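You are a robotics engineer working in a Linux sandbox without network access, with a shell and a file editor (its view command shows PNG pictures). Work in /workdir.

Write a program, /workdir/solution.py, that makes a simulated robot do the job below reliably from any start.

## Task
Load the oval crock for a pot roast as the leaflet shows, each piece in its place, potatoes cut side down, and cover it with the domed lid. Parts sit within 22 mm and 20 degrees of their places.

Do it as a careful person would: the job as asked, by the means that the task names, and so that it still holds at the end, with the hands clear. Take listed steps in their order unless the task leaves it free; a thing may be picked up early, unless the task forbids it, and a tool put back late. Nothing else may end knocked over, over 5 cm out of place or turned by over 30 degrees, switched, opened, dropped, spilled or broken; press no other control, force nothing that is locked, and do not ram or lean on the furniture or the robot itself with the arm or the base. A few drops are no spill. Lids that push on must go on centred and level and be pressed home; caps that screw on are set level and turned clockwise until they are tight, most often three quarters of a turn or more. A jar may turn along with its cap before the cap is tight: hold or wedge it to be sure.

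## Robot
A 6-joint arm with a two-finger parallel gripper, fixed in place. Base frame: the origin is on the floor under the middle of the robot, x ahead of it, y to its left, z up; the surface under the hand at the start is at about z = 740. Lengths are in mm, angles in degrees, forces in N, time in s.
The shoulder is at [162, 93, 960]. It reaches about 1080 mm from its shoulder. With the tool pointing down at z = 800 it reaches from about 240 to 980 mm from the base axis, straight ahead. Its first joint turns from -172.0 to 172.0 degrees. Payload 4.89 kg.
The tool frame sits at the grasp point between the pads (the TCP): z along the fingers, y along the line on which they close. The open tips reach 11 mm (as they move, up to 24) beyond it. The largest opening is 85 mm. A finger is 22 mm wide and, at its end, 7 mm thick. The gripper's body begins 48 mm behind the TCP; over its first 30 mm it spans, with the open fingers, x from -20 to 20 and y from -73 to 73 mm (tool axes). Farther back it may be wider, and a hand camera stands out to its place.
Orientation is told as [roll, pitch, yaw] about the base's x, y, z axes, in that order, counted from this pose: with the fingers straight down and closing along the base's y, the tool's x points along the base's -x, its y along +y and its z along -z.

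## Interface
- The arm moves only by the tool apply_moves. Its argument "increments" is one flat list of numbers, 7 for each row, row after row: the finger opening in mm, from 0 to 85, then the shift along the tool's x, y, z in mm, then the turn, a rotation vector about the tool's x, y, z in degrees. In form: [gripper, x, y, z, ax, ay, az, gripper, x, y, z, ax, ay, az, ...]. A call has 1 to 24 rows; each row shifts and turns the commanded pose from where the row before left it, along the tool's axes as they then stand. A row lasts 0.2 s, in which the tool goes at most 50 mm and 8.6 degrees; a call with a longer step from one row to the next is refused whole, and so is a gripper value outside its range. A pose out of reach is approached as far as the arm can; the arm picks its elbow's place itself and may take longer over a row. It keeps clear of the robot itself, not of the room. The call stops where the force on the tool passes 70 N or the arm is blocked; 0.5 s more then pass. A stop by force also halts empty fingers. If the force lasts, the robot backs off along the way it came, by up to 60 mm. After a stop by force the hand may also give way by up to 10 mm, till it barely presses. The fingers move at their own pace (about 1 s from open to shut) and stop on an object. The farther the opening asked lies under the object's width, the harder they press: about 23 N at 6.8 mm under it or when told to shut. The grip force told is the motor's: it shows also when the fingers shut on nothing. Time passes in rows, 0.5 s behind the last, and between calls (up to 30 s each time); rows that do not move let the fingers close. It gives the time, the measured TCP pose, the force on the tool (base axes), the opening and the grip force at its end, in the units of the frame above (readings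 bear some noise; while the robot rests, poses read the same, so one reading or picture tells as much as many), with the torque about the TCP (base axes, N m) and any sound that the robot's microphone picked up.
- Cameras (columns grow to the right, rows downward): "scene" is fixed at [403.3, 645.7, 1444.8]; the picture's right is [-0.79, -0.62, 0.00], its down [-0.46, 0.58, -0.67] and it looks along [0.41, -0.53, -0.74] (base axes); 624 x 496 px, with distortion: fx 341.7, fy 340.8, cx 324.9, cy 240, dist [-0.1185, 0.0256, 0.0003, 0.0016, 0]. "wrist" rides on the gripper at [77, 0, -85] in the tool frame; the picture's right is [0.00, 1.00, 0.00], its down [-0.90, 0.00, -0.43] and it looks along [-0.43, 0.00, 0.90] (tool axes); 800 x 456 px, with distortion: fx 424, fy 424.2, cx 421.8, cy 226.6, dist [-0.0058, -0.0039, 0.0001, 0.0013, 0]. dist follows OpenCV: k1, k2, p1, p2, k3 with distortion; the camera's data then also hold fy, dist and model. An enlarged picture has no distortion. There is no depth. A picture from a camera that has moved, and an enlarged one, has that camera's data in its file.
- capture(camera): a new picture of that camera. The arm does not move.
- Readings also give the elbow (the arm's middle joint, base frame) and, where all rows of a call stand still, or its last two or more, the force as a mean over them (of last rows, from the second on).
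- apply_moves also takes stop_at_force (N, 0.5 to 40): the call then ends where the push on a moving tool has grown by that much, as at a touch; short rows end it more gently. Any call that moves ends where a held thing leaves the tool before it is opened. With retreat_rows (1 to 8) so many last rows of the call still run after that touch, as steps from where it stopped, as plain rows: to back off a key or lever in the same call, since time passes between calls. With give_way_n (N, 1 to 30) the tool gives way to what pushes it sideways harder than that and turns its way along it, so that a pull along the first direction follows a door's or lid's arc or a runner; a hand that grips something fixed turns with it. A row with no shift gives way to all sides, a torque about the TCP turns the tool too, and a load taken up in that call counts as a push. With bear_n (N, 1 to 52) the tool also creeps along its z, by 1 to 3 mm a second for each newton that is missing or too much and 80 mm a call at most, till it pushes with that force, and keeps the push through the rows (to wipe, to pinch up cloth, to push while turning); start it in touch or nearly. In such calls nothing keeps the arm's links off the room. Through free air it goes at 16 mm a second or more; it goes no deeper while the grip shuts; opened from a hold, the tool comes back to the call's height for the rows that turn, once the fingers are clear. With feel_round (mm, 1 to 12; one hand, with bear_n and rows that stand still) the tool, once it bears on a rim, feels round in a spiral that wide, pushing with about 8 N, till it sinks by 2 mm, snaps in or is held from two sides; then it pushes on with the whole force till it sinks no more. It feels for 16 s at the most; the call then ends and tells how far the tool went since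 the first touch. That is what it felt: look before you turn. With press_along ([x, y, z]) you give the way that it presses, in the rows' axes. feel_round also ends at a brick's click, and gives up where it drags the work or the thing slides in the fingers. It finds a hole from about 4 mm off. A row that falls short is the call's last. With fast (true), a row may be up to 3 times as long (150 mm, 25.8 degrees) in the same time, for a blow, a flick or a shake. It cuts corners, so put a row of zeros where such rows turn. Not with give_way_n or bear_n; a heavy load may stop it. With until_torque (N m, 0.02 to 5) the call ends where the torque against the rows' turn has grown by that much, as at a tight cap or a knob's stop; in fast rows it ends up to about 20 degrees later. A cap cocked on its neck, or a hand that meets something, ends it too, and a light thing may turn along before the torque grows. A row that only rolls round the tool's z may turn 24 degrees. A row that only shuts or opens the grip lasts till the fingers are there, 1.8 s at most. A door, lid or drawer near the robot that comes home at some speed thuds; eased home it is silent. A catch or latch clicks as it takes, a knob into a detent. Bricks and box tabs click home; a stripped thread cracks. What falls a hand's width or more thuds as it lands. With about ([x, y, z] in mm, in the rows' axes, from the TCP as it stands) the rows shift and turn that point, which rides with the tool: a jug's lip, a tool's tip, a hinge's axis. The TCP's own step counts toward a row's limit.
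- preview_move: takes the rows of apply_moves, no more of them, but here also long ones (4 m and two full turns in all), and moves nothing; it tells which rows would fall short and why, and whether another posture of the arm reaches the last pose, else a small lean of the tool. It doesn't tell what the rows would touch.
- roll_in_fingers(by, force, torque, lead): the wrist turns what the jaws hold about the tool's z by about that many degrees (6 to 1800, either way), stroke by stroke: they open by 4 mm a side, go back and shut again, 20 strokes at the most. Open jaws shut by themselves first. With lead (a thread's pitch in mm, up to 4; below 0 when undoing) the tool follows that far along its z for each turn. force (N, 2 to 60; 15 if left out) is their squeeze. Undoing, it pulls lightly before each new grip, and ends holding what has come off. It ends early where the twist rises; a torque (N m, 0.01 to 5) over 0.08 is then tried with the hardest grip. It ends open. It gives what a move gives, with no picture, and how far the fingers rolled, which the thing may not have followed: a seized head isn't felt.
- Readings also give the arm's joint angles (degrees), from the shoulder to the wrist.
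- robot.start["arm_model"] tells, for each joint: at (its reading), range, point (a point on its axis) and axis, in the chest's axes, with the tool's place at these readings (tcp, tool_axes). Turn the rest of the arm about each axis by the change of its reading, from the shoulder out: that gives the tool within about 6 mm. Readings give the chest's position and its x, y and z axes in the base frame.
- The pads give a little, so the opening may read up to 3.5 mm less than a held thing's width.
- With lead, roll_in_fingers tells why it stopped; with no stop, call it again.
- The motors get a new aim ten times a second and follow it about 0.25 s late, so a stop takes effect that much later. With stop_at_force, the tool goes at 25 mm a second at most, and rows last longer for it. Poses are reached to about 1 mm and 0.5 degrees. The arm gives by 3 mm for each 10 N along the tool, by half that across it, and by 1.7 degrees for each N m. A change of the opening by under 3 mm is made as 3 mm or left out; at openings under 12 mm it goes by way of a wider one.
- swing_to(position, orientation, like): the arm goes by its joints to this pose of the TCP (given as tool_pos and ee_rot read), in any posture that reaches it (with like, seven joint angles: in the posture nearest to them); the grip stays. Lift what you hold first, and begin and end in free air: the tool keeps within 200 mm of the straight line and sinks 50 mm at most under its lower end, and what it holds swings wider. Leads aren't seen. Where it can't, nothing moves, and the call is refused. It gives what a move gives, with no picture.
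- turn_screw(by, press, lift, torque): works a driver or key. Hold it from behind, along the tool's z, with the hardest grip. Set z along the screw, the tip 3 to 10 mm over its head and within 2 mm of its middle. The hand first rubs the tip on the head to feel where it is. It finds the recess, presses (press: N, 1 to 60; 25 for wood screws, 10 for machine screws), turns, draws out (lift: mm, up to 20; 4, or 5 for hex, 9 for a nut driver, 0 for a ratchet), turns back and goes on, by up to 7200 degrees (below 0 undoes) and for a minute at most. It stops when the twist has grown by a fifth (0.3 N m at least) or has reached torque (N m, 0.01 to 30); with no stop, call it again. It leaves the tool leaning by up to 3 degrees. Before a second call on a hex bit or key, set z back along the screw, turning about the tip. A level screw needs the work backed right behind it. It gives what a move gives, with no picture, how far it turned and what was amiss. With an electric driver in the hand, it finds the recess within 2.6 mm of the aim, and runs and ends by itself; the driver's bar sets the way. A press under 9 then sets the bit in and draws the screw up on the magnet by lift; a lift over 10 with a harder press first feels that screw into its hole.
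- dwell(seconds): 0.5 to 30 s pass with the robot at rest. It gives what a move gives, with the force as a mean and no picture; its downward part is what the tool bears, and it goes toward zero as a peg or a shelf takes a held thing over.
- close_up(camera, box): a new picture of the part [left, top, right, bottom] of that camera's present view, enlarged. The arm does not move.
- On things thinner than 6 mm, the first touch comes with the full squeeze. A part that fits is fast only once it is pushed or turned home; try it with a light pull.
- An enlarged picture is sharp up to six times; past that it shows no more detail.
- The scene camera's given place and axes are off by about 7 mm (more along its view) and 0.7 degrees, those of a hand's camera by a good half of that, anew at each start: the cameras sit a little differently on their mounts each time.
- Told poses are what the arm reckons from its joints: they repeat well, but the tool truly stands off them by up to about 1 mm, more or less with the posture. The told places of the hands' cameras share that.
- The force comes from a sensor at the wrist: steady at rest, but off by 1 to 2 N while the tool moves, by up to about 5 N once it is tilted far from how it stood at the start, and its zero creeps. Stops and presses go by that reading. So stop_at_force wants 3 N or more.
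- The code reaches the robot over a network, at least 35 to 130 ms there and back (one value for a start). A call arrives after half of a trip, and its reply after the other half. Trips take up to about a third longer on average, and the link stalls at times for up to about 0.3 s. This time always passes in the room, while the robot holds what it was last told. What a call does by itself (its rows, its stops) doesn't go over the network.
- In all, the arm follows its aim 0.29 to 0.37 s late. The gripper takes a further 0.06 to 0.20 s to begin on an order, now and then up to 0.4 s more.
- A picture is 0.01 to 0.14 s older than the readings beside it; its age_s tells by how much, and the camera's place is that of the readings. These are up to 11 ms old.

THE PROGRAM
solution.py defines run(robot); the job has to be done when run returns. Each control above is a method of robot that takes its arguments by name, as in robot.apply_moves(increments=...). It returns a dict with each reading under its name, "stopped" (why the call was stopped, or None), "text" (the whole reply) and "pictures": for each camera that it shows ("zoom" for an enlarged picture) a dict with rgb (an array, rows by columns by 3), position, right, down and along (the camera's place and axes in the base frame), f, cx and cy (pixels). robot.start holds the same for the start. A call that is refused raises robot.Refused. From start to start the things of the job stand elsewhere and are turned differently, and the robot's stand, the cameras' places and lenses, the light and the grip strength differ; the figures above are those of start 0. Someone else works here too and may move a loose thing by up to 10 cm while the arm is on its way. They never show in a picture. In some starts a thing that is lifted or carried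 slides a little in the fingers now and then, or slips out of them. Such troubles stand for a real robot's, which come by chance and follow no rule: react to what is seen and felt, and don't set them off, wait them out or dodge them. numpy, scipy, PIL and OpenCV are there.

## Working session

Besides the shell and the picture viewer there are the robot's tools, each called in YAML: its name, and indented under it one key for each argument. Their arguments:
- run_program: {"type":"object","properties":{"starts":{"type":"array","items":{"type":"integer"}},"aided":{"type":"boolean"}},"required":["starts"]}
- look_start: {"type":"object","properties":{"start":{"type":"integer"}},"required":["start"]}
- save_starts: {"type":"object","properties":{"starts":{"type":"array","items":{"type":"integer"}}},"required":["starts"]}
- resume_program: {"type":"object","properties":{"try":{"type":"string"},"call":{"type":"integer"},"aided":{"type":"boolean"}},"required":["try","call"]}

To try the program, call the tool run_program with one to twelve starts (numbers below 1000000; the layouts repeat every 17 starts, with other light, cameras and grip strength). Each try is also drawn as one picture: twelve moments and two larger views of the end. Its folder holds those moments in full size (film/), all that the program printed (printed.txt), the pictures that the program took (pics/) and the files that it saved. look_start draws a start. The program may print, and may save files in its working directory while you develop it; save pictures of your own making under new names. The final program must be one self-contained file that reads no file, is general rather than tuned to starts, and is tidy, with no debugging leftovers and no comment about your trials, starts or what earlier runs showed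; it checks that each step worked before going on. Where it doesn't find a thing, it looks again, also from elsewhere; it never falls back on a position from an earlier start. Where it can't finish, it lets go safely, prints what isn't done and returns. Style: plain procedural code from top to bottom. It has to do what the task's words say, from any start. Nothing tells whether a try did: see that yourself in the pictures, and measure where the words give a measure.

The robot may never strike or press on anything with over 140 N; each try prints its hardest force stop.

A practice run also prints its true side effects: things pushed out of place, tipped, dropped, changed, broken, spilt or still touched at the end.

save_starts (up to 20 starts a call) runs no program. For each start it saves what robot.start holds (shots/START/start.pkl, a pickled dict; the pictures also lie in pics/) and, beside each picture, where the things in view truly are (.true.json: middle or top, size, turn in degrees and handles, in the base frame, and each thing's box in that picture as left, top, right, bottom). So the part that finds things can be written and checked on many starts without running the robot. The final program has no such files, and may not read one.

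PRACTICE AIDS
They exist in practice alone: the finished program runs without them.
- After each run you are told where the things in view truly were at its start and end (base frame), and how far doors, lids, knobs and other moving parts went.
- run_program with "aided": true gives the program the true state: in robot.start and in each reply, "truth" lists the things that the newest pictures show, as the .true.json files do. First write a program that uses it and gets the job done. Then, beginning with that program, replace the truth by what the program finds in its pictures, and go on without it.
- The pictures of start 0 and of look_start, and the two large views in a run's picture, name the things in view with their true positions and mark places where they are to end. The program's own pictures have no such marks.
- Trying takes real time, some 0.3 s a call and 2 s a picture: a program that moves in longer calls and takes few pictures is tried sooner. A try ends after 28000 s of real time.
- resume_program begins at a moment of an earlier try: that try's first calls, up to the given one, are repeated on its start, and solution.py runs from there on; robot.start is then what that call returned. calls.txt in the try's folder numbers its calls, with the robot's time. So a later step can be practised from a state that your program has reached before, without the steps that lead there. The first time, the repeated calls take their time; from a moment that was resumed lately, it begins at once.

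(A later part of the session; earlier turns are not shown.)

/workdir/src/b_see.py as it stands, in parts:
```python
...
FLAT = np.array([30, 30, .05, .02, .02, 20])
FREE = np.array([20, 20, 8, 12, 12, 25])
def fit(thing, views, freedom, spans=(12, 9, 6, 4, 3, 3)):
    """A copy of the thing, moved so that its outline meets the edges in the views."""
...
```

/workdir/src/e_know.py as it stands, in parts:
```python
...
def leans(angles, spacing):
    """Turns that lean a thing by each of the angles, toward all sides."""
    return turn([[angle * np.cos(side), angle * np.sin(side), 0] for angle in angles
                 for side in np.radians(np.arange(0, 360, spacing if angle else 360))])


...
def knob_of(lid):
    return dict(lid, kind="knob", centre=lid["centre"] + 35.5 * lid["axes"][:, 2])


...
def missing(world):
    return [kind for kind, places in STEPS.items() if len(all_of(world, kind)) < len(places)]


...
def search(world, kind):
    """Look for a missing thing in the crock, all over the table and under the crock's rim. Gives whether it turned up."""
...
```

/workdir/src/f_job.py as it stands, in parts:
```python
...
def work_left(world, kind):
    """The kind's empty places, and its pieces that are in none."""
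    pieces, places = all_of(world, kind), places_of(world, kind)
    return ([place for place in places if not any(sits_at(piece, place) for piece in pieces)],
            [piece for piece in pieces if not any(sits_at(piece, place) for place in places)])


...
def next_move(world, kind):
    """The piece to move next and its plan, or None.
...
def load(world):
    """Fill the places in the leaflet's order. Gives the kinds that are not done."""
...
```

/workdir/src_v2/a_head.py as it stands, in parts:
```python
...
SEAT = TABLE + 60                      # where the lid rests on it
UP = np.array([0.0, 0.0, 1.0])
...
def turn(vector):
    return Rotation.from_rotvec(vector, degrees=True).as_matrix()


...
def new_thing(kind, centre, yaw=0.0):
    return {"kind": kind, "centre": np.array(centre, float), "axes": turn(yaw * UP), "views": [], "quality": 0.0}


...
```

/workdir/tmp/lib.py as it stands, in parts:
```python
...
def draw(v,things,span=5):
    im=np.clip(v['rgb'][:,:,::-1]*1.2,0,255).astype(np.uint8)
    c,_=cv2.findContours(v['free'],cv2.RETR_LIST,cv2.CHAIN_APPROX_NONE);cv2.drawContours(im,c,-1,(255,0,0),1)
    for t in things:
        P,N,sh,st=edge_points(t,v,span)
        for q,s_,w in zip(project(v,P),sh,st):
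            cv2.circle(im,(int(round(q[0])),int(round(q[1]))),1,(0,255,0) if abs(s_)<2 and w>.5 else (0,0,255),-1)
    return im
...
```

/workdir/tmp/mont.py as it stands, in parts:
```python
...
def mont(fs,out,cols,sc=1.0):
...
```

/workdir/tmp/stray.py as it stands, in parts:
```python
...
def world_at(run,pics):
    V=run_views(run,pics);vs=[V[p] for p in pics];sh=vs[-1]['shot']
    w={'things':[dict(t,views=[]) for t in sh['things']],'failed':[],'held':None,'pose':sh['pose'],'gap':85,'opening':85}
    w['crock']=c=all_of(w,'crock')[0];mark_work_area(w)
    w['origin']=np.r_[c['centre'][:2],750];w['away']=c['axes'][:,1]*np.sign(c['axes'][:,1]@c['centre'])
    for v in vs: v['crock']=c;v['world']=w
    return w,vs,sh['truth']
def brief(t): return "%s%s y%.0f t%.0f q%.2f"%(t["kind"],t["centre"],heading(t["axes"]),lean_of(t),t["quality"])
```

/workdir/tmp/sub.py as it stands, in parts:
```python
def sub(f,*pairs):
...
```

```bash
cd /workdir && cat src/e_know.py src/f_job.py; cat tmp/build.py
```

```text
# ---------------------------------------------------------------- keeping track of things

GOOD = .6  # the least quality of a fit that counts as seen


def all_of(world, kind):
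    return [thing for thing in world["things"] if family(thing["kind"]) == kind]


def small_pieces(world):
    return [thing for thing in world["things"] if thing["kind"] in COLOURS]


def forget(world, thing):
    world["things"] = others(world, thing)


def in_crock(world, point):
    return inside(world["crock"], point)


def on_table(world, u, v):
    """A point of the table, u to the left of the crock's first place and v behind it."""
    return world["origin"] + u * np.cross(UP, world["away"]) + v * world["away"]


def ground_for(world, piece):
    """The height map of what a piece may lie on."""
    bases = ["board", "tray", "onion" if piece["kind"] == "roast" else "roast"]
    bases += ["crock"] * bool(in_crock(world, piece["centre"]) or piece["centre"][2] > SEAT)
    return height_map([thing for thing in world["things"] if thing["kind"] in bases])


def leans(angles, spacing):
    """Turns that lean a thing by each of the angles, toward all sides."""
    return turn([[angle * np.cos(side), angle * np.sin(side), 0] for angle in angles
                 for side in np.radians(np.arange(0, 360, spacing if angle else 360))])


LEANS = leans(range(0, 49, 3), 15)


def ways_to_rest(piece, ground):
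    """How the piece would rest on uneven ground where it seems to be, and a little beside that."""
    kind = piece["kind"]
    sole = np.vstack([SHAPES[kind] * (share, share, 0) for share in np.linspace(.1, 1, 10)]) - half_height(kind) * UP
    axes = LEANS @ turn(heading(piece["axes"]) * UP)
    offsets = np.unique(sole.round(1), axis=0) @ axes.transpose(0, 2, 1)
    rim = 1.3 * offsets[0] * (1, 1, 0)
    rise = height_at(ground, piece["centre"] + rim)
    uphill = unit((rise - rise.mean()) @ rim)
    ways = []
    for shift in (0, -2.5, 2.5, -5, 5, -8, 8):
        centre = piece["centre"] + shift * uphill
        levels = (height_at(ground, centre + offsets) - offsets[..., 2]).max(1)
        best = (levels + .5 * (1 - LEANS[:, 2, 2]) ** .5 + 99 * (LEANS[:, :, 2] @ uphill > .06)).argmin()
        ways.append(dict(piece, centre=np.r_[centre[:2], levels[best]], axes=axes[best]))
    return ways


def floats(world, piece):
    """Whether a fitted piece hangs in the air, well over all that could bear it."""
    near = [thing for thing in world["things"] if np.linalg.norm(thing["centre"] - piece["centre"]) > 15]
    return points_of(piece)[:, 2].min() > levels_under(piece, height_map(near), .6).max() + 15


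def knob_of(lid):
    return dict(lid, kind="knob", centre=lid["centre"] + 35.5 * lid["axes"][:, 2])


def settle_lid(lid, views):
    """The lid as it lies flat, or as it leans on the crock. Its rim looks like the crock's, so its knob has to show."""
    lids = [lid]
    if lid["quality"] < .9:
        starts = [dict(lid, centre=np.r_[lid["centre"][:2], SEAT + 20], axes=lean @ turn(yaw * UP))
                  for lean in leans([15], 60) for yaw in (0, 60, 120)]
        lids += [fit(start, views, 2 * FREE, (22, 16, 12, 9, 6, 4, 3)) for start in starts]
    for seen in lids:
        knob = fit(knob_of(seen), views, FLAT, (6, 4, 3))
        seen["quality"] = min(seen["quality"], knob["quality"] + .35) - .1 * (seen is not lid)
    return best_of(lids)


def settle(world, thing, views):
    """Fit a thing as resting on the ground, or freely if that suits the views much better."""
    kind, ground = thing["kind"], ground_for(world, thing)
    for spans in ((12, 9, 6, 4), (5, 4, 3, 3)):
        level = levels_under(thing, ground, .3).max()
        if kind == "lid":
            level = SEAT if in_crock(world, thing["centre"]) else TABLE
        thing = fit(set_on(new_thing(kind, thing["centre"], heading(thing["axes"])), level), views, FLAT, spans)
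    if kind not in COLOURS:
        return settle_lid(thing, views) if kind == "lid" else thing
    if kind not in TUMBLES and np.ptp(levels_under(thing, ground, 1.3)) > 3:
        pairs = [(way, fit(way, views, FLAT, (9, 6, 4, 3, 3))) for way in ways_to_rest(thing, ground)]
        _, thing = max(pairs, key=lambda pair: pair[1]["quality"] - .005 * np.linalg.norm(pair[0]["centre"] - pair[1]["centre"]))
    rocks = kind == "upturned potato"  # on its round side it may lean any way
    if thing["quality"] < .9 or rocks:
        starts = [thing] + [dict(thing, centre=thing["centre"] + 6 * UP, axes=axes) for axes in leans([39], 60) if rocks]
        spans = (12, 9, 7, 5, 4, 3, 3) if len(views) > 1 else (8, 6, 4, 3, 3)
        free = best_of([fit(start, views, FREE, spans) for start in starts])
        free["quality"] -= (lean_of(free) / 400 if rocks and len(views) > 1 else .1) + .25 * floats(world, free)
        thing = best_of([thing, free])
    thing["quality"] *= bool(coloured_as(kind, thing))
    return thing


def is_known(world, piece):
    """Whether a find is just a known piece, seen at another depth or taken for another kind."""
    if (levels_under(piece, height_map(small_pieces(world)), .8) > piece["centre"][2] + 2).mean() > .3:
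        return True
    rays = unit(np.array([view["position"] for view in piece["views"]]) - piece["centre"])
    for known in small_pieces(world):
        apart = known["centre"] - piece["centre"]
        in_line = np.median(np.linalg.norm(np.cross(apart, rays), axis=1)) < 17
        if np.linalg.norm(apart) < 15 or in_line and coloured_as(known["kind"], piece):
            return True
    return False


def discover(world, views, centre, reach, kinds, least):
    """Add the small pieces of these kinds that the views show round the centre, on the table or higher up."""
    high = widened(height_map([world["crock"]] + all_of(world, "roast")), 10) > SEAT
    found = []
    for level in (TABLE + 20, TABLE + 85):
        grid = grid_round(centre, reach, 2.0, level)
        tops = [top_view(some, grid) for some in ([views] if len(views) > 3 else np.reshape(views, (-1, 1)))]
        if level < SEAT:  # a piece that lies against a known one shows better with that one greyed out
            known = height_at(widened(height_map(small_pieces(world)), 4), grid) > TABLE
            tops += [(channels * np.float32(1 - known[..., None] * (1, 0, 0)), seen) for channels, seen in tops]
        for kind in kinds:
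            taken = [thing["centre"] for thing in all_of(world, family(kind))]
            for spot in np.vstack([spots(kind, grid, *top) for top in tops]):
                borne = level < SEAT or height_at(high, spot) and kind != "upturned potato"
                if borne and all(np.linalg.norm(spot - other) > 12 for other in taken):
                    taken.append(spot)
                    yaws = range(0, PERIODS.get(kind, 1), 30 if kind == "butter" else 45)
                    tries = [fit(new_thing(kind, spot - 6 * UP, yaw), views, FLAT) for yaw in yaws]
                    found.append(settle(world, best_of(tries), views))
    for piece in sorted(found, key=lambda piece: -piece["quality"] + .03 * (piece["kind"] in TUMBLES)):
        sure = piece["quality"] > least + .22 * (piece["kind"] == "upturned potato")
        if sure and family(piece["kind"]) in missing(world) and not is_known(world, piece):
            world["things"].append(piece)


def discover_large(world, kind, views, centre, reach):
    """Add the roast or the lid, if the views show it round the centre."""
    levels = (TABLE + 10, FLOOR + 16) if kind == "roast" else (TABLE, SEAT)
    found = [find_large(kind, views, np.r_[centre[:2], level + half_height(kind)], reach, range(0, 180, 10), 4.0)
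             for level in levels]
    best = best_of([settle(world, thing, views) for thing in found])
    if best["quality"] > GOOD:
        world["things"].append(best)


def confirm(world, thing, views):
    """Fit a known thing anew, or forget it if it is not there. Gives whether it is."""
    seen = settle(world, thing, views)
    there = seen["quality"] > (GOOD if np.linalg.norm(seen["centre"] - thing["centre"]) > 5 else GOOD - .2)
    if there:
        thing.update(seen)
    else:
        forget(world, thing)
    return there


def missing(world):
    return [kind for kind, places in STEPS.items() if len(all_of(world, kind)) < len(places)]


def seek_large(world, views, centre, reach):
    for kind in ("roast", "lid"):
        if kind in missing(world):
            discover_large(world, kind, views, centre, reach)


def seek(world, views, centre, reach):
    """Seek in the views whatever is missing, however it may lie."""
    seek_large(world, views, centre, reach)
    kinds = [kind for kind in COLOURS if family(kind) in missing(world)]
    if kinds:
        discover(world, views, centre, reach, kinds, GOOD)
    mark_work_area(world)


def orient(world, crock):
    """Take the crock's place and its short axis as the table's origin and its direction away from the robot."""
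    world["origin"] = np.r_[crock["centre"][:2], TABLE + 10]
    world["away"] = crock["axes"][:, 1] * np.sign(crock["axes"][:, 1] @ crock["centre"])


def find_crock(world):
    """Look over the table from high up until the crock shows. Gives it, or None."""
    views = []
    for bearings, pitch in (((-35, 0, 35), -5), ((70, 18, -18, -70), -15)):
        for bearing in bearings:
            travel(world, unwrapped([*(SHOULDER + turn(bearing * UP) @ (440, 0, 240)), 0, pitch, bearing]))
            views.append(snap(world))
        crock = find_large("crock", views, [650, 0, TABLE + 36], 650, range(0, 180, 10))
        if crock["quality"] > .3:
            orient(world, crock)
            views.append(look_at(world, crock["centre"], 480))
            crock = fit(crock, views[-1:], FLAT + (0, 0, 15, 0, 0, 0), (16, 12, 9, 6, 4, 4))
            if crock["quality"] > GOOD:
                crock = dict(set_on(crock, TABLE), views=views)
                calibrate([crock], world["mount"])
                return crock, views
    return None, views


# Where to look from the crock, as (to the left, behind, the picture's turn).
FOOD_LOOKS = ((-240, -210, 0), (-240, 0, -60), (-240, 190, 0), (-480, 190, 60), (-480, 0, 0), (-480, -210, 60))
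MORE_LOOKS = ((-620, -100, 90), (-620, 150, 90), (-360, 280, 0), (-360, -100, 90), (0, -260, 0), (0, 190, 90),
              (260, 150, 0), (260, -200, 0), (520, 0, 0))


def look_over(world, looks, distance):
    return [look_at(world, on_table(world, u, v), distance, across=turn(twist * UP) @ world["away"])
            for u, v, twist in looks]


def survey(world):
    """Find the crock, all that stands round it and how the camera sits. Gives whether the crock was found."""
    crock, views = find_crock(world)
    if crock is None:
        return False
    world["crock"], world["things"] = crock, [crock]
    orient(world, crock)
    views += look_over(world, ((400, -80, 0), (0, 60, 0), (0, -120, 70)), 500) + look_over(world, FOOD_LOOKS, 380)

    left = np.degrees(np.arctan2(world["away"][0], -world["away"][1]))
    for kind, u, v, level, yaw in (("board", -400, -70, 5, 90), ("tray", 0, -250, 5, 0), ("leaflet", 0, 230, 0, 180)):
        centre = np.r_[on_table(world, u, v)[:2], TABLE + level]
        thing = find_large(kind, views, centre, 160, left + yaw + np.arange(-24, 25, 4))
        if thing["quality"] > .4:
            world["things"].append(thing)
    crock.update(fit(crock, views, FLAT))
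    upright = [kind for kind in COLOURS if kind not in TUMBLES]
    discover(world, views[-7:], on_table(world, -380, -30), 480, upright, .72)
    calibrate([thing for thing in world["things"] if len(thing["views"]) > 1 and thing["kind"] != "leaflet"], world["mount"])

    world["things"] = [thing for thing in world["things"] if thing["kind"] not in COLOURS]
    for thing in world["things"]:
        thing.update(fit(thing, views, FLAT))
    discover_large(world, "roast", views[-9:], on_table(world, 0, -250), 200)
    discover_large(world, "lid", views[-10:], on_table(world, 400, -80), 200)
    discover(world, views[-7:], on_table(world, -380, -30), 480, upright, .72)
    mark_work_area(world)
    return True


def as_expected(world, thing, views):
    seen = settle(world, thing, views)
    return seen["quality"] > GOOD and np.linalg.norm(seen["centre"] - thing["centre"]) < 8 and lean_of(seen) < 10


def inspect_crock(world):
    """Look into the crock, from more sides if anything is amiss, and bring it and what it holds up to date."""
    crock = world["crock"]
    for distance in (400, 520):
        views = [look_at(world, np.r_[crock["centre"][:2], FLOOR + 20], distance, across=crock["axes"][:, 0])]
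        seen = fit(crock, views, FLAT)
        if seen["quality"] < .75:
            again = find_large("crock", views, crock["centre"], 160, heading(crock["axes"]) + np.arange(-40, 41, 8))
            seen = best_of([seen, again])
        if seen["quality"] > GOOD:
            break
    else:
        seen = dict(crock)
    contents = [thing for thing in world["things"] if family(thing["kind"]) in STEPS and in_crock(world, thing["centre"])]
    change = seen["axes"] @ crock["axes"].T
    for thing in contents:
        thing.update(centre=seen["centre"] + change @ (thing["centre"] - crock["centre"]), axes=change @ thing["axes"])
    crock.update(seen)
    middle = np.r_[crock["centre"][:2], FLOOR + 20]
    contents.sort(key=lambda thing: thing["kind"] != "roast")
    if missing(world) or not all(covered(world, thing) or as_expected(world, thing, views) for thing in contents):
        views += [look_at(world, middle, 400, .36 * turn(angle * UP) @ world["away"] - UP, crock["axes"][:, 0])
                  for angle in (-60, 60)]
    seek_large(world, views, crock["centre"], 240)
    for thing in [thing for thing in contents if not covered(world, thing)]:
        confirm(world, thing, views)
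    seek(world, views, crock["centre"], 240)


def covered(world, thing):
    """Whether the roast or the lid lies over a thing in the crock."""
    covers = ["lid"] * (thing["kind"] != "lid") + ["roast"] * (thing["kind"] == "onion")
    return any(in_crock(world, cover["centre"]) for kind in covers for cover in all_of(world, kind))


def inward_at(world, point):
    return unit((world["crock"]["centre"] - point) * (1, 1, 0))


def inspect_spot(world, point):
    """Look at a spot from above and from two sides, and bring what lies round it up to date."""
    point = np.r_[point[:2], TABLE + 15]
    if in_crock(world, point):
        inspect_crock(world)
        return
    sights = [-UP] + [.6 * turn(angle * UP) @ inward_at(world, point) - UP for angle in (-50, 50)]
    views = [look_at(world, point, 400, sight) for sight in sights]
    for thing in all_of(world, "tray") + all_of(world, "board"):
        if np.linalg.norm(thing["centre"] - point) < 150 and fit(thing, views, FLAT)["quality"] < GOOD:
            again = find_large(thing["kind"], views, thing["centre"], 130, heading(thing["axes"]) + np.arange(-40, 41, 5))
            thing.update(again if again["quality"] > GOOD else {})
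< truncated lines 310-319 >
...k for a missing thing in the crock, all over the table and under the crock's rim. Gives whether it turned up."""
    count = len(all_of(world, kind))
    inspect_crock(world)
    looks = [(on_table(world, u, v), -UP, turn(twist * UP) @ world["away"]) for u, v, twist in FOOD_LOOKS + MORE_LOOKS]
    if kind in COLOURS:
        foot = [on_table(world, -175 * np.cos(a), -145 * np.sin(a)) for a in np.radians(np.arange(-60, 241, 60))]
        looks += [(point, .8 * inward_at(world, point) - UP, None) for point in foot]
    for point, sight, across in looks if kind in COLOURS else looks[::-1]:
        if len(all_of(world, kind)) > count:
            break
        seek(world, [look_at(world, point, 400 if kind in COLOURS else 520, sight, across)], point, 330)
        if len(all_of(world, kind)) > count:
            found = all_of(world, kind)[-1]
            forget(world, found)
            inspect_spot(world, found["centre"])
    return len(all_of(world, kind)) > count


# ---------------------------------------------------------------- the job

def places_of(world, kind):
    """The kind's places as they now lie, each as a thing standing there."""
    crock = world["crock"]
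    roasts = [roast for roast in all_of(world, "roast") if in_crock(world, roast["centre"])]
    base = roasts[0] if kind in ON_ROAST and roasts else crock
    yaw = heading(base["axes"])
    level = {"roast": FLOOR + 16, "lid": SEAT}.get(kind, FLOOR)
    places = [new_thing(kind, base["centre"] + turn(yaw * UP) @ (u, v, 0), yaw + twist) for u, v, twist in STEPS[kind]]
    if base is not crock:
        return [set_on(place, levels_under(place, height_map([base]), .5).max()) for place in places]
    return [set_on(place, level) for place in places]


def sits_at(piece, place):
    kind = place["kind"]
    room, angle = (5.5, 6) if kind == "lid" else (15, 14)
    twist = wrap(heading(piece["axes"]) - heading(place["axes"]), PERIODS[kind]) if kind in PERIODS else 0
    return (piece["kind"] == kind and np.linalg.norm(piece["centre"] - place["centre"]) < room
            and abs(twist) < angle and lean_of(piece) < (15 if kind in ON_ROAST else 7))


def work_left(world, kind):
    """The kind's empty places, and its pieces that are in none."""
    pieces, places = all_of(world, kind), places_of(world, kind)
    return ([place for place in places if not any(sits_at(piece, place) for piece in pieces)],
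            [piece for piece in pieces if not any(sits_at(piece, place) for place in places)])


def steps_left(world):
    return [kind for kind in STEPS if "crock" not in world or work_left(world, kind)[0]]


def stages_for(world, piece, heights):
    """Targets on free spots, each with the costs of letting go there.

    A tumbled piece is turned upright, or else laid as it is where the hand can come at it steeply.
    """
    kind, stages = piece["kind"], []
    ways = [(family(kind), 30, 14), (kind, 0, 40)] if kind in TUMBLES else [(kind, 0, 14)]
    for spot in free_spots(world, piece, 4 if kind in TUMBLES else 1):
        for lying, clear, detour in ways:
            for yaw in range(0, min(PERIODS.get(lying, 1), 180), 45):
                target = set_on(new_thing(lying, spot, yaw), spot[2] + clear)
                costs = rate_holds(world, target, heights, RELEASE, False)[0]
                later = costs[HOLDS[:, 1] >= 55].min() if lying in TUMBLES else 0
                stages.append((target, costs + detour + later, True))
    return stages


def plan_move(world, piece, places):
    """Choose a grip and a target: one of the places, or a free spot for a change of grip or for turning it upright.

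    Gives a dict of what was chosen, or None if the piece cannot be gripped.
    """
    kind, heights = piece["kind"], obstacles(world, piece)
    if kind in COLOURS and kind not in ON_ROAST:
        places = [] if kind in TUMBLES else [roomiest(place, heights) for place in places]
    targets = [(place, rate_holds(world, place, heights, RELEASE, False)[0], False) for place in places]
    if kind in COLOURS and not piece.get("staged"):
        targets += stages_for(world, piece, heights)
    plans = []
    for slant, aside in approaches_to(world, piece):
        heights = obstacles(world, piece, slant)
        for spare, extra in ((16, 0), (8, 4)):
            costs, positions, widths = rate_holds(world, piece, heights, spare, True, slant, aside)
            costs += extra + 3 * np.linalg.norm(slant) + .5 * abs(aside)
            for target, release_costs, staging in targets:
                cost, grip, release = best_pair(kind, target["kind"] != kind, costs, release_costs)
                if np.isfinite(cost) and (staging or not aside):
                    plans.append({"cost": cost, "strain": costs[grip], "release": release, "grip": grip,
                                  "pose": pose_of(positions[grip], piece["axes"] @ HOLD_AXES[grip]),
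                                  "approach": approach_to(piece, slant), "width": widths[grip], "spare": spare,
                                  "target": target, "staging": staging})
    return min(plans, key=lambda plan: plan["cost"], default=None)


def aim(world, piece):
    """From just over a piece, fit it again. Gives how far it has shifted and turned, or None if it is gone."""
    view = snap(world)
    knob = fit(knob_of(piece), [view], FLAT) if piece["kind"] == "lid" else None
    if knob and knob["quality"] > GOOD:
        seen = dict(piece, centre=piece["centre"] + knob["centre"] - knob_of(piece)["centre"], quality=knob["quality"])
    elif support(piece, view)[0] < 20:
        return np.zeros(3), 0
    else:
        seen = fit(piece, [view], FLAT)
        if lean_of(piece) > 1 and seen["quality"] > GOOD - .1 and np.linalg.norm(seen["centre"] - piece["centre"]) < 5:
            seen = fit(seen, [view] + piece["views"], FREE, (5, 4, 3, 3))
    if seen["quality"] < GOOD - .1 or np.linalg.norm(seen["centre"] - piece["centre"]) > 12:
        return None
    shift, twist = seen["centre"] - piece["centre"], wrap(heading(seen["axes"]) - heading(piece["axes"]))
    piece.update(seen)
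    return shift, twist * (piece["kind"] in PERIODS)


def holding(world, width):
    """Whether the thing is still in the hand. Butter is held too lightly for the squeeze to tell."""
    held = world["held"]
    return bool(held) and (family(held["kind"]) == "butter" or world["squeeze"] > .7) and abs(world["gap"] - width) < 9


def grip(world, kind, width):
    """Close on a piece step by step, until the squeeze just holds it. Gives whether the fingers met it.

    Butter needs finer steps than the fingers can make at once, so they open a little in between.
    The opening asked has to stay within 1.5 mm of its width, or they would snap shut by 3 mm more.
    """
    fine, least = family(kind) == "butter", GRIPS[kind][5]
    for under in np.arange(0, 6, .4) if fine else (2.5, 5.7, 8.9):
        if fine and under > 0:
            set_fingers(world, width + 4)
        set_fingers(world, width - under)
        if world["squeeze"] > least:
            break
    return world["squeeze"] > min(least, 1) and abs(world["gap"] - width) < 9


def pick(world, piece, plan):
    """Grip the piece as planned and lift it. Gives whether it is in the hand."""
    pose, approach = plan["pose"], plan["approach"]
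    world["opening"] = min(plan["width"] + plan["spare"], 85.0)
    if not travel(world, within_reach(raised(pose, approach)[None])[0]):
        world["failed"].append(pose)
        return False
    change = aim(world, piece)
    if change is None:
        return False
    pose, back = within_reach(np.array([pose + np.r_[change[0], 0, 0, change[1]]]))[0], unit(approach)
    go_straight(world, raised(pose, .7 * approach), 15)
    steps = np.vstack([paced(np.array([world["pose"], raised(pose, 5 * back)]), 5), raised(pose, 2.5 * back), pose])
    if follow(world, steps, stop_at_force=5) and (world["pose"] - pose)[:3] @ back < 4:
        go_straight(world, raised(world["pose"], 1.5 * back), 5)
    if (world["pose"] - pose)[:3] @ back < 5.5:
        if grip(world, piece["kind"], plan["width"]):
            forget(world, piece)
            take_in_hand(world, piece)
            plan.update(pose=world["pose"], width=max(plan["width"], world["gap"] - 2))
            if not go_straight(world, raised(world["pose"], approach - 15 * back), 8) and holding(world, plan["width"]):
                return True
            world["held"] = None
        set_fingers(world, plan["width"] + plan["spare"])
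    world["failed"].append(pose)
    go_straight(world, raised(world["pose"], approach), 15)
    return False


def release_pose(world, target, hold):
    """The pose at which the held thing stands on the target, with the hand in that hold of it.

    A piece that is being turned upright goes as low as the steep hand can, and tips over from there.
    """
    held, axes = world["held"], target["axes"] @ HOLD_AXES[hold]
    piece = set_on(dict(held, centre=target["centre"], axes=axes @ held["axes"]), points_of(target)[:, 2].min())
    pose = pose_of(piece["centre"] - axes @ held["centre"], axes)
    if held["kind"] != target["kind"]:
        pose[2] = clear_levels(world, pose[None], widened(obstacles(world), 2))[0] - 13
    return pose


def set_down(world, pose, width):
    """Lower the held thing until it rests at the pose, let go and rise. Gives whether it went so.

    The lid is let go just over its seat, as pressing it there would shove the crock.
    """
    start = world["pose"]
    short, beyond = {"roast": (7, 6), "lid": (20, -2.5)}.get(world["held"]["kind"], (14, 2.5))
    steps = np.vstack([paced(within_reach(np.linspace(np.r_[pose[:2], start[2], pose[3:]], raised(pose, 7 * UP), 8)), 5),
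                       paced(np.array([raised(pose, 7 * UP), raised(pose, -beyond * UP)]), 1.3)])
    if not go_straight(world, np.r_[pose[:2], start[2], pose[3:]], 15):
        follow(world, steps, stop_at_force=4)
    rests = bool(world["held"]) and world["pose"][2] < pose[2] + short
    if rests:
        piece = carried(world)
        if piece["kind"] not in TUMBLES:
            world["things"].append(new_thing(piece["kind"], piece["centre"], heading(piece["axes"])))
        world["held"] = None
        set_fingers(world, width + RELEASE)
    go_straight(world, np.r_[world["pose"][:2], start[2], world["pose"][3:]], 15)
    return rests


def put(world, plan):
    """Carry the held thing to the plan's target and set it down. Gives whether it went so."""
    pose = release_pose(world, plan["target"], plan["release"])
    if not travel(world, raised(pose, 30 * UP), stay_high=True) or not holding(world, plan["width"]):
        return False
    if not set_down(world, pose, plan["width"]):
        world["failed"].append(pose)
        return False
    return True


def let_go(world):
    """Lower a thing that is still in the hand until it touches, open the fingers and rise."""
    if world["held"]:
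        start, drop = world["pose"], points_of(carried(world))[:, 2].min() - TABLE
        go_straight(world, raised(start, -drop * UP), 5, stop_at_force=4)
        world["held"] = None
        set_fingers(world, world["gap"] + RELEASE)
        go_straight(world, start, 15)


def move(world, piece, plan):
    """One attempt to bring a piece to the plan's target, and a look at what came of it."""
    origin = piece["centre"].copy()
    if not pick(world, piece, plan):
        forget(world, piece)
        inspect_spot(world, origin)
        return
    if put(world, plan):
        if plan["staging"] and piece["kind"] not in TUMBLES:
            world["things"][-1]["staged"] = True
        inspect_spot(world, plan["target"]["centre"])
        return
    if world["held"] and travel(world, raised(plan["pose"], 30 * UP), stay_high=True):
        set_down(world, plan["pose"], plan["width"])
    let_go(world)
    last = world["pose"][:3]
    inspect_spot(world, last)
    if missing(world) and not in_crock(world, last * (1, 1, 0) + (TABLE + 15) * UP):
        inspect_crock(world)


def next_move(world, kind):
    """The piece to move next and its plan, or None.

    What lies astray in the crock comes first, from the top down; if it is hemmed in, its neighbours do.
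    """
    places, pieces = work_left(world, kind)
    strays = [piece for other in STEPS if other in COLOURS for piece in work_left(world, other)[1]
              if in_crock(world, piece["centre"]) and not covered(world, piece)]
    pieces.sort(key=lambda piece: (not piece.get("staged"), points_of(piece)[:, 2].max() < TABLE + 35,
                                   -np.linalg.norm(piece["centre"] - SHOULDER)))
    for stray in sorted(strays, key=lambda piece: -piece["centre"][2]):
        choices = [(0, stray, plan_move(world, stray, places if family(stray["kind"]) == kind else []))]
        if not choices[0][2] or choices[0][2]["strain"] > 15:
            for piece in small_pieces(world):
                apart = np.linalg.norm(piece["centre"] - stray["centre"])
                if 0 < apart < 75 and not covered(world, piece):
                    choices.append((apart, piece, plan_move(world, piece, [])))
        choices = [(plan["strain"] + .2 * apart, piece, plan) for apart, piece, plan in choices if plan]
        if choices:
            return min(choices, key=lambda choice: choice[0])[1:]
    for piece in pieces:
        plan = plan_move(world, piece, places)
        if plan:
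            return piece, plan
    return None


def load(world):
    """Fill the places in the leaflet's order. Gives the kinds that are not done."""
    attempts = dict.fromkeys(STEPS, 0)
    while True:
        undone = steps_left(world)
        if not undone or attempts[undone[0]] > 8 + 3 * len(STEPS[undone[0]]):
            return undone
        kind = undone[0]
        attempts[kind] += 1
        chosen, pieces = next_move(world, kind), work_left(world, kind)[1]
        if chosen:
            move(world, *chosen)
        elif pieces:
            forget(world, pieces[0])
            inspect_spot(world, pieces[0]["centre"])
        elif not search(world, kind):
            return undone


def run(robot):
    world = {"robot": robot, "opening": 85.0, "held": None, "mount": np.zeros(6), "things": [], "failed": [],
             "outside": np.zeros(CELLS, np.float32)}
    note(world, robot.start)
    try:
        undone = load(world) if survey(world) else list(STEPS)
    except robot.Refused as refusal:
        print(f"The robot refused a call: {refusal}")
        let_go(world)
        undone = steps_left(world)
    print("Not done: " + ", ".join(undone) if undone else "The crock is loaded and covered.")
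import glob,sys
s=''.join(open(f).read() for f in sorted(glob.glob('/workdir/src/*.py')))
if len(sys.argv)<2 or sys.argv[1]!='final': s+=open('/workdir/tmp/debug.py').read()
if len(sys.argv)>2: s+=open(sys.argv[2]).read()
compile(s,'s','exec');open('/workdir/solution.py','w').write(s);print(len(s.split('\n')),'lines')
```

```bash
cd /workdir && sed -n 300,325p src/e_know.py; cat tmp/t26.py; cat tmp/debug.py; cat tmp/x2.py; ls; ls runs 2>/dev/null | tail
```

```text
    point = np.r_[point[:2], TABLE + 15]
    if in_crock(world, point):
        inspect_crock(world)
        return
    sights = [-UP] + [.6 * turn(angle * UP) @ inward_at(world, point) - UP for angle in (-50, 50)]
    views = [look_at(world, point, 400, sight) for sight in sights]
    for thing in all_of(world, "tray") + all_of(world, "board"):
        if np.linalg.norm(thing["centre"] - point) < 150 and fit(thing, views, FLAT)["quality"] < GOOD:
            again = find_large(thing["kind"], views, thing["centre"], 130, heading(thing["axes"]) + np.arange(-40, 41, 5))
            thing.update(again if again["quality"] > GOOD else {})
    for thing in list(world["things"]):
        near = np.linalg.norm(thing["centre"] - point) < 130
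        sunk = in_crock(world, thing["centre"]) and thing["centre"][2] < SEAT
        if near and family(thing["kind"]) in STEPS and not sunk:
            confirm(world, thing, views)
    seek(world, views, point, 260)


def search(world, kind):
    """Look for a missing thing in the crock, all over the table and under the crock's rim. Gives whether it turned up."""
    count = len(all_of(world, kind))
    inspect_crock(world)
    looks = [(on_table(world, u, v), -UP, turn(twist * UP) @ world["away"]) for u, v, twist in FOOD_LOOKS + MORE_LOOKS]
    if kind in COLOURS:
        foot = [on_table(world, -175 * np.cos(a), -145 * np.sin(a)) for a in np.radians(np.arange(-60, 241, 60))]
        looks += [(point, .8 * inward_at(world, point) - UP, None) for point in foot]
exec(open('/workdir/tmp/stray.py').read())
ims=[]
for r,pics in (('037_start8',[73,74,75]),('037_start8',[77,78,79]),('037_start27',[61,62,63]),('037_start27',[73,74,75])):
    w,vs,T=world_at(r,pics);w['things']=[t for t in w['things'] if t['kind']!='lid'];t0=time.time()
    print(r,[(x['centre'],x['yaw']+90,x['tilt']) for x in T if 'lid' in x['name']])
    c=w['crock']['centre']
    for level in (TABLE,SEAT):
        a=find_large('lid',vs,np.r_[c[:2],level+43.5],240,range(0,180,10),4.)
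        b=settle(w,a,vs);f=fit(a,vs,2*FREE,(22,16,12,9,6,4,3))
        print('  ',brief(a),'->',brief(b),'free',brief(f),'k%.2f'%fit(knob_of(f),vs,FLAT,(6,4,3))['quality'])
    ims+=[draw(v,[b,knob_of(b)])[:,120:720] for v in vs]
mont(ims[:3]+ims[6:9],'/workdir/tmp/a.png',3,.8)


# ================================================================ DEV ONLY
import pickle, time, traceback
np.set_printoptions(precision=1, suppress=True, linewidth=170)
LOG = []; DBG = {"n": 0, "pic": 0, "truth": [], "t": 0, "shots": []}
def log(*a):
    line = "[%d %.0f] " % (DBG["n"], DBG["t"]) + " ".join(str(x) for x in a)
    with open("log.txt", "a") as f: f.write(line + "\n")
def brief(t):
    return "%s%s y%.0f t%.0f q%.2f" % (t["kind"], t["centre"], heading(t["axes"]), angle_of(t["axes"][2, 2]), t["quality"])
def true_near(t):
    L = [x for x in DBG["truth"] if family(t["kind"])[:4] in x["name"]]
    if not L: return ""
    x = min(L, key=lambda x: np.linalg.norm(x["centre"] - t["centre"]))
    return "err%s ty%s tt%s sz%s" % (t["centre"] - x["centre"], x["yaw"], x["tilt"], x["size"] if t["kind"] in ("celery", "herbs", "butter") else "")
class Spy:
    def __init__(s, r): s.r = r; s.start = r.start; s.Refused = r.Refused
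    def __getattr__(s, name):
        def call(**k):
            reply = getattr(s.r, name)(**k); DBG["n"] += 1; DBG["t"] = reply.get("time", DBG["t"])
            if name == "capture":
                DBG["pic"] += 1; DBG["truth"] = reply.get("truth", [])
                c = [np.array(x["centre"]) for x in DBG["truth"] if "crock" in x["name"]]
                if c:
                    if np.linalg.norm(c[0] - DBG.get("crock", c[0])) > 2.5: log("  CROCKMOVED", c[0] - DBG["crock"])
                    DBG["crock"] = c[0]
            if reply.get("stopped"): log("   stop:", "touch" if "as much as was asked" in reply["stopped"] else reply["stopped"][:150], np.array(reply["tool_pos"]), "F", np.array(reply["wrist_force"]))
            if "sound" in reply.get("text", "") or "heard" in reply.get("text", ""): log("   text:", [l for l in reply["text"].split("\n") if "sound" in l or "heard" in l])
            if "wrist_force" in reply: DBG["last"] = reply
            return reply
        return call
def hook(name, after=None, before=None):
    f = globals()[name]
    def g(*a, **k):
        if before: before(*a, **k)
        r = f(*a, **k)
        if after: after(r, *a, **k)
        return r
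    globals()[name] = g
def strip(t): return {k: v for k, v in t.items() if k != "views"}
def _snap(r, w):
    DBG["shots"].append(dict(pic=DBG["pic"], call=DBG["n"], pose=w["pose"].copy(), gap=w["gap"], mount=w["mount"].copy(), truth=DBG["truth"],
                             things=[strip(t) for t in w["things"]], held=w["held"] and strip(carried(w))))
hook("snap", _snap)
hook("survey", lambda r, w: log("survey", r, "mount", w["mount"], "missing", missing(w), "\n   " + "\n   ".join(brief(t) for t in w["things"])))
hook("move", before=lambda w, p, pl: log("MOVE", brief(p), "->", pl["target"]["centre"], "cost %.1f" % pl["cost"], HOLDS[pl["grip"]], HOLDS[pl["release"]], "staging" * pl["staging"], "slant %s" % pl["approach"] if pl["approach"][2] > 50 else ""))
hook("aim", lambda r, w, p: log("  aim pic", DBG["pic"], r and (r[0], round(float(r[1]))), "q%.2f" % p["quality"], true_near(p)))
def _fingers(r, w, o): DBG.setdefault("f", []).append("%.1f>%.1f(%.1f)" % (o, w["gap"], w["squeeze"]))
hook("set_fingers", _fingers)
hook("grip", lambda r, w, k, *a: log("  grip", k, " ".join(DBG["f"][::2] if "butter" in k else DBG["f"]), w["pose"]), lambda *a: DBG.update(f=[]))
hook("pick", lambda r, w, *a: log("  pick", r, "gap %.1f" % w["gap"], "F", np.array(DBG["last"]["wrist_force"])))
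hook("set_down", before=lambda w, pose, *a: log("  set_down", pose))
hook("put", lambda r, w, *a: r or log("  PUT FAILED gap %.1f" % w["gap"]))
hook("travel", lambda r, w, goal, **k: r or log("  TRAVEL FAILED", w["pose"], goal))
hook("confirm", lambda r, w, t, v: r or log("  LOST", brief(t), true_near(t)))
hook("search", before=lambda w, k: log("SEARCH", k))
def _found(w, *a): DBG["known"] = [id(t) for t in w["things"]]
hook("seek", lambda r, w, *a: [log("  FOUND", brief(t), true_near(t)) for t in w["things"] if id(t) not in DBG["known"]], _found)
def _inspected(r, w, *a):
    t = w["things"][-1]
    log("  inspected pic", DBG["pic"], brief(t), true_near(t), "crock q%.2f" % w["crock"]["quality"], true_near(w["crock"])[:22])
    DBG["world"] = w
hook("inspect_crock", _inspected)
_run = run
def run(robot):
    t0 = time.process_time()
    try: _run(Spy(robot))
    except Exception: log(traceback.format_exc()); print(traceback.format_exc()[-600:])
    pickle.dump(DBG["shots"], open("shots.pkl", "wb"))
    text = open("log.txt").read()
    print("t=%.0f cpu=%.0f calls=%d" % (DBG["t"], time.process_time() - t0, DBG["n"]), {k: text.count(k) for k in ("MOVE", "staging", "pick False", "PUT FAILED", "TRAVEL FAILED", "LOST", "SEARCH", "left the tool", "CROCKMOVED") if k in text})
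# injected drops
DROPS = 0.0
DROP_KINDS = None
_follow = follow
def follow(world, poses, **guard):
    if DBG.get("drop") is None or not world["held"] or len(poses) < 6: return _follow(world, poses, **guard)
    k = max(1, min(int(DBG.pop("drop") * len(poses)), len(poses) - 2, 21))
    P = np.vstack([world["pose"], poses[:k + 3]]); axes = tool_axes(P[:, 3:])
    shifts = np.einsum("nij,ni->nj", axes[:-1], np.diff(P[:, :3], axis=0))
    turns = Rotation.from_matrix(axes[:-1].transpose(0, 2, 1) @ axes[1:]).as_rotvec(degrees=True)
    op = np.full(len(shifts), world["opening"]); op[k:] = min(85, world["gap"] + 7)
    note(world, world["robot"].apply_moves(increments=np.c_[op, shifts, turns].ravel().tolist()))
    log("   DROP", world["held"]["kind"], "row", k, "of", len(poses), P[k + 1, :3]); DBG["dropped"] = P[k + 1, :3]
    world["held"] = None
    return "left the tool"
def _arm(w, plan):
    rng = DBG.setdefault("rng", np.random.default_rng(int(1e4 * abs(w["mount"].sum()))))
    if w["held"]["kind"] in (DROP_KINDS or STEPS) and not plan["staging"] and rng.random() < DROPS: DBG["drop"] = rng.random()
hook("put", before=_arm)
DROPS = .25; DROP_KINDS = ("onion","potato","carrot","celery","herbs","butter")
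def _big(w, plan):
    k = w["held"]["kind"]
    if k in ("lid",) and not DBG.get(k):
        DBG[k] = 1; DBG["drop"] = np.random.default_rng(int(1e4 * abs(w["mount"].sum())) + len(k)).random()
hook("put", before=_big)
pics
runs
shots
solution.py
src
src_v1
src_v2
start0
tmp
035_start8
036_start0
036_start13
036_start27
036_start4
036_start8
037_start1
037_start13
037_start27
037_start8
```

```bash
cd /workdir && cat > tmp/p40.py <<'EOF'
import sys; sys.path.insert(0,'/workdir/tmp')
from sub import sub
sub('src/e_know.py',
('''        starts = [dict(lid, centre=np.r_[lid["centre"][:2], SEAT + 20], axes=lean @ turn(yaw * UP))
                  for lean in leans([15], 60) for yaw in (0, 60, 120)]
''','''        starts = [lid] + [dict(lid, centre=np.r_[lid["centre"][:2], SEAT + 20], axes=lean @ turn(yaw * UP))
                          for lean in leans([15], 60) for yaw in (0, 60, 120)]
'''))
sub('src/f_job.py',
('''        kind = undone[0]
        attempts[kind] += 1
        chosen, pieces = next_move(world, kind), work_left(world, kind)[1]
''','''        kind = undone[0]
        attempts[kind] += 1
        lost = [large for large in ("lid", "roast") if large in missing(world)]
        if not all(search(world, large) for large in lost):  # unseen, these could stand in the hand's way
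            return undone
        chosen, pieces = next_move(world, kind), work_left(world, kind)[1]
'''))
EOF
python3 tmp/p40.py; cat tmp/stray.py | head -40; python3 tmp/build.py; time python3 tmp/t26.py
```

```text
exec(open('/workdir/tmp/lib.py').read())
def world_at(run,pics):
    V=run_views(run,pics);vs=[V[p] for p in pics];sh=vs[-1]['shot']
    w={'things':[dict(t,views=[]) for t in sh['things']],'failed':[],'held':None,'pose':sh['pose'],'gap':85,'opening':85}
    w['crock']=c=all_of(w,'crock')[0];mark_work_area(w)
    w['origin']=np.r_[c['centre'][:2],750];w['away']=c['axes'][:,1]*np.sign(c['axes'][:,1]@c['centre'])
    for v in vs: v['crock']=c;v['world']=w
    return w,vs,sh['truth']
def brief(t): return "%s%s y%.0f t%.0f q%.2f"%(t["kind"],t["centre"],heading(t["axes"]),lean_of(t),t["quality"])
1627 lines
037_start8 [([564.0, 156.0, 834.0], -58.0, 19)]
   lid[607.1  99.8 783.5] y90 t0 q0.26 -> lid[580.  106.7 823.6] y126 t4 q0.26 free lid[596.   93.4 786.3] y94 t9 q0.25 k0.11
   lid[600.3 -11.  843.5] y75 t0 q0.51 -> lid[600.4 -10.9 843.5] y76 t0 q0.44 free lid[597.9 -10.9 859.6] y86 t5 q0.63 k0.08
037_start8 [([564.0, 157.0, 834.0], -58.0, 19)]
   lid[607.2 100.4 783.5] y90 t0 q0.25 -> lid[581.8 107.7 822.3] y128 t4 q0.25 free lid[593.7  92.  786.7] y93 t11 q0.27 k0.11
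   lid[600.3 -10.9 843.5] y75 t0 q0.51 -> lid[600.5 -10.9 843.5] y76 t0 q0.44 free lid[598.3 -11.1 859.7] y86 t5 q0.64 k0.07
037_start27 [([814.0, 421.0, 850.0], -82.0, 5)]
   lid[847.6 426.2 783.5] y83 t0 q0.28 -> lid[822.6 426.  828.4] y79 t5 q0.41 free lid[819.4 413.  795.7] y86 t18 q0.38 k0.08
   lid[811.5 424.8 843.5] y103 t0 q0.65 -> lid[814.5 420.8 850.9] y98 t4 q0.87 free lid[814.5 420.8 850.9] y98 t4 q0.97 k0.72
037_start27 [([814.0, 421.0, 850.0], -82.0, 5)]
   lid[852.1 426.3 783.5] y81 t0 q0.23 -> lid[821.2 423.4 839.5] y85 t0 q0.48 free lid[828.6 417.  793.3] y85 t13 q0.30 k0.17
   lid[811.6 424.4 843.5] y103 t0 q0.65 -> lid[814.8 420.5 850.9] y98 t4 q0.87 free lid[814.8 420.5 850.9] y98 t4 q0.97 k0.72
real	0m7.302s
user	0m7.412s
sys	0m0.100s
```

```bash
cd /workdir && cat > tmp/t27.py <<'EOF'
exec(open('/workdir/tmp/stray.py').read())
ims=[]
for r,pics in (('037_start8',[73,74,75]),('037_start8',[77,78,79])):
    w,vs,T=world_at(r,pics);w['things']=[t for t in w['things'] if t['kind']!='lid'];t0=time.time()
    print(r,[(x['centre'],x['yaw']+90,x['tilt']) for x in T if 'lid' in x['name']], brief(w['crock']))
    c=w['crock']['centre']
    res=[]
    for angle in range(0,360,15):
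        out=turn(angle*UP)@(1,0,0)
        for d in (130,180):
            for yaw in (0,60,120):
                s=dict(new_thing('lid',np.r_[c[:2],835]+d*out),axes=turn(19*np.cross(UP,out))@turn(yaw*UP))
                f=fit(s,vs,2*FREE,(22,16,12,9,6,4,3));k=fit(knob_of(f),vs,FLAT,(6,4,3))['quality']
                res.append((min(f['quality'],k+.35),angle,d,yaw,f,k))
    res.sort(key=lambda x:-x[0]);print(time.time()-t0)
    for x in res[:8]: print('  ',x[:4],brief(x[4]),x[5])
    b=res[0][4];ims+=[draw(v,[b,knob_of(b)])[:,120:720] for v in vs]
mont(ims,'/workdir/tmp/a.png',3,.8)
EOF
python3 tmp/t27.py
```

```text
037_start8 [([564.0, 156.0, 834.0], -58.0, 19)] crock[590.1   5.  776.2] y91 t0 q0.82
3.9721367359161377
   (0.7757284840766573, 105, 180, 120) lid[564.2 157.2 836. ] y123 t20 q0.78 0.6373375365004321
   (0.45261035033203595, 90, 130, 60) lid[579.2 159.1 821.6] y95 t26 q0.46 0.10261035033203596
   (0.3992137895366684, 120, 130, 0) lid[551.1 134.8 845.2] y-10 t23 q0.40 0.207472961451837
   (0.3922228776911204, 90, 130, 120) lid[577.8 146.1 839.1] y125 t17 q0.39 0.13180789009994878
   (0.36710878819531245, 105, 130, 0) lid[551.3 141.1 839.7] y-21 t22 q0.37 0.15166218000836648
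   (0.3549245483742614, 105, 130, 120) lid[577.6 145.4 830.4] y107 t17 q0.35 0.08251912683548199
   (0.3133654493515839, 75, 130, 0) lid[610.  137.5 832.7] y10 t24 q0.31 0.06654698269247046
   (0.3100035977060172, 165, 180, 60) lid[422.3  79.7 844.2] y72 t13 q0.31 0.0
037_start8 [([564.0, 157.0, 834.0], -58.0, 19)] crock[590.4   4.7 776.2] y91 t0 q0.83
3.8331844806671143
   (0.7746791814141728, 105, 180, 120) lid[563.8 158.4 835.5] y123 t20 q0.77 0.6392560475543926
   (0.4467363735556373, 90, 130, 60) lid[576.9 159.7 821.8] y98 t26 q0.45 0.19357879699801692
   (0.39615222975129183, 120, 130, 0) lid[551.  134.6 844.3] y-7 t24 q0.40 0.19274924569061913
   (0.36062216123526425, 105, 130, 0) lid[551.3 143.5 837.6] y-23 t21 q0.36 0.12747866956893927
   (0.355864172390855, 105, 130, 120) lid[581.8 145.  834.1] y99 t19 q0.36 0.0780407463641175
   (0.3379514236071585, 90, 130, 120) lid[584.9 139.9 837.5] y123 t15 q0.34 0.09265352354778468
   (0.32714738460046083, 105, 130, 60) lid[569.1 129.9 855.1] y35 t20 q0.33 0.10552972599227113
   (0.31684349482528207, 75, 130, 0) lid[609.6 139.2 831.8] y10 t25 q0.32 0.07868729780540158
```

```bash
cd /workdir && cat > tmp/t28.py <<'EOF'
exec(open('/workdir/tmp/stray.py').read())
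import glob,pickle,os
# list every 3-picture look at which the lid is not flat on the table or on its seat
for d in sorted(glob.glob('/workdir/runs/03[567]_start*')):
    r=os.path.basename(d)
    try: S=pickle.load(open(glob.glob(d+'/**/shots.pkl',recursive=True)[0],'rb'))
    except Exception as e: print(r,e);continue
    out=[]
    for s in S:
        L=[x for x in s['truth'] if 'lid' in x['name']]
        if L and L[0]['tilt']>1 and not s['held']: out.append((s['pic'],tuple(int(v) for v in L[0]['centre']),L[0]['tilt']))
    print(r,out[:9])
EOF
python3 tmp/t28.py
```

```text
035_start0 [(107, (741, 559, 822), 16), (108, (741, 559, 822), 16), (109, (741, 559, 822), 16), (110, (741, 559, 822), 16), (111, (741, 559, 822), 16), (112, (741, 559, 822), 16), (113, (741, 559, 822), 16), (114, (741, 559, 822), 16), (115, (741, 559, 822), 16)]
035_start27 []
035_start31 []
035_start8 []
036_start0 []
036_start13 [(153, (792, 569, 830), 18), (154, (792, 569, 830), 18), (155, (792, 569, 830), 18), (156, (792, 569, 830), 18), (157, (793, 568, 830), 18), (158, (793, 568, 830), 18), (159, (793, 568, 830), 18), (160, (793, 568, 830), 18), (161, (795, 573, 829), 18)]
036_start27 [(87, (816, 414, 850), 4), (88, (816, 414, 850), 4), (89, (816, 414, 850), 4), (90, (816, 414, 850), 4), (91, (816, 414, 850), 4), (92, (816, 414, 850), 4), (93, (816, 414, 850), 4), (94, (816, 414, 850), 4), (95, (816, 414, 850), 4)]
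036_start4 [(100, (696, 571, 826), 17), (101, (696, 571, 826), 17), (102, (696, 571, 826), 17), (103, (696, 571, 826), 17), (104, (696, 571, 826), 17), (105, (696, 571, 826), 17), (106, (696, 571, 826), 17), (107, (696, 571, 826), 17), (108, (696, 571, 826), 17)]
036_start8 [(171, (565, 172, 831), 18), (172, (565, 172, 831), 18), (173, (565, 172, 831), 18), (174, (565, 172, 831), 18), (175, (565, 172, 831), 18), (176, (565, 172, 831), 18), (177, (565, 172, 831), 18), (178, (565, 172, 831), 18), (179, (565, 172, 831), 18)]
037_start1 []
037_start13 []
037_start27 [(61, (814, 421, 850), 5), (62, (814, 421, 850), 5), (63, (814, 421, 850), 5), (64, (814, 421, 850), 5), (65, (814, 421, 850), 5), (66, (814, 421, 850), 5), (67, (814, 421, 850), 5), (68, (814, 421, 850), 5), (69, (814, 421, 850), 5)]
037_start8 [(73, (564, 156, 834), 19), (74, (564, 156, 834), 19), (75, (564, 156, 834), 19), (76, (564, 156, 834), 19), (77, (564, 157, 834), 19), (78, (564, 157, 834), 19), (79, (564, 157, 834), 19), (80, (564, 157, 834), 19), (81, (563, 159, 833), 19)]
```

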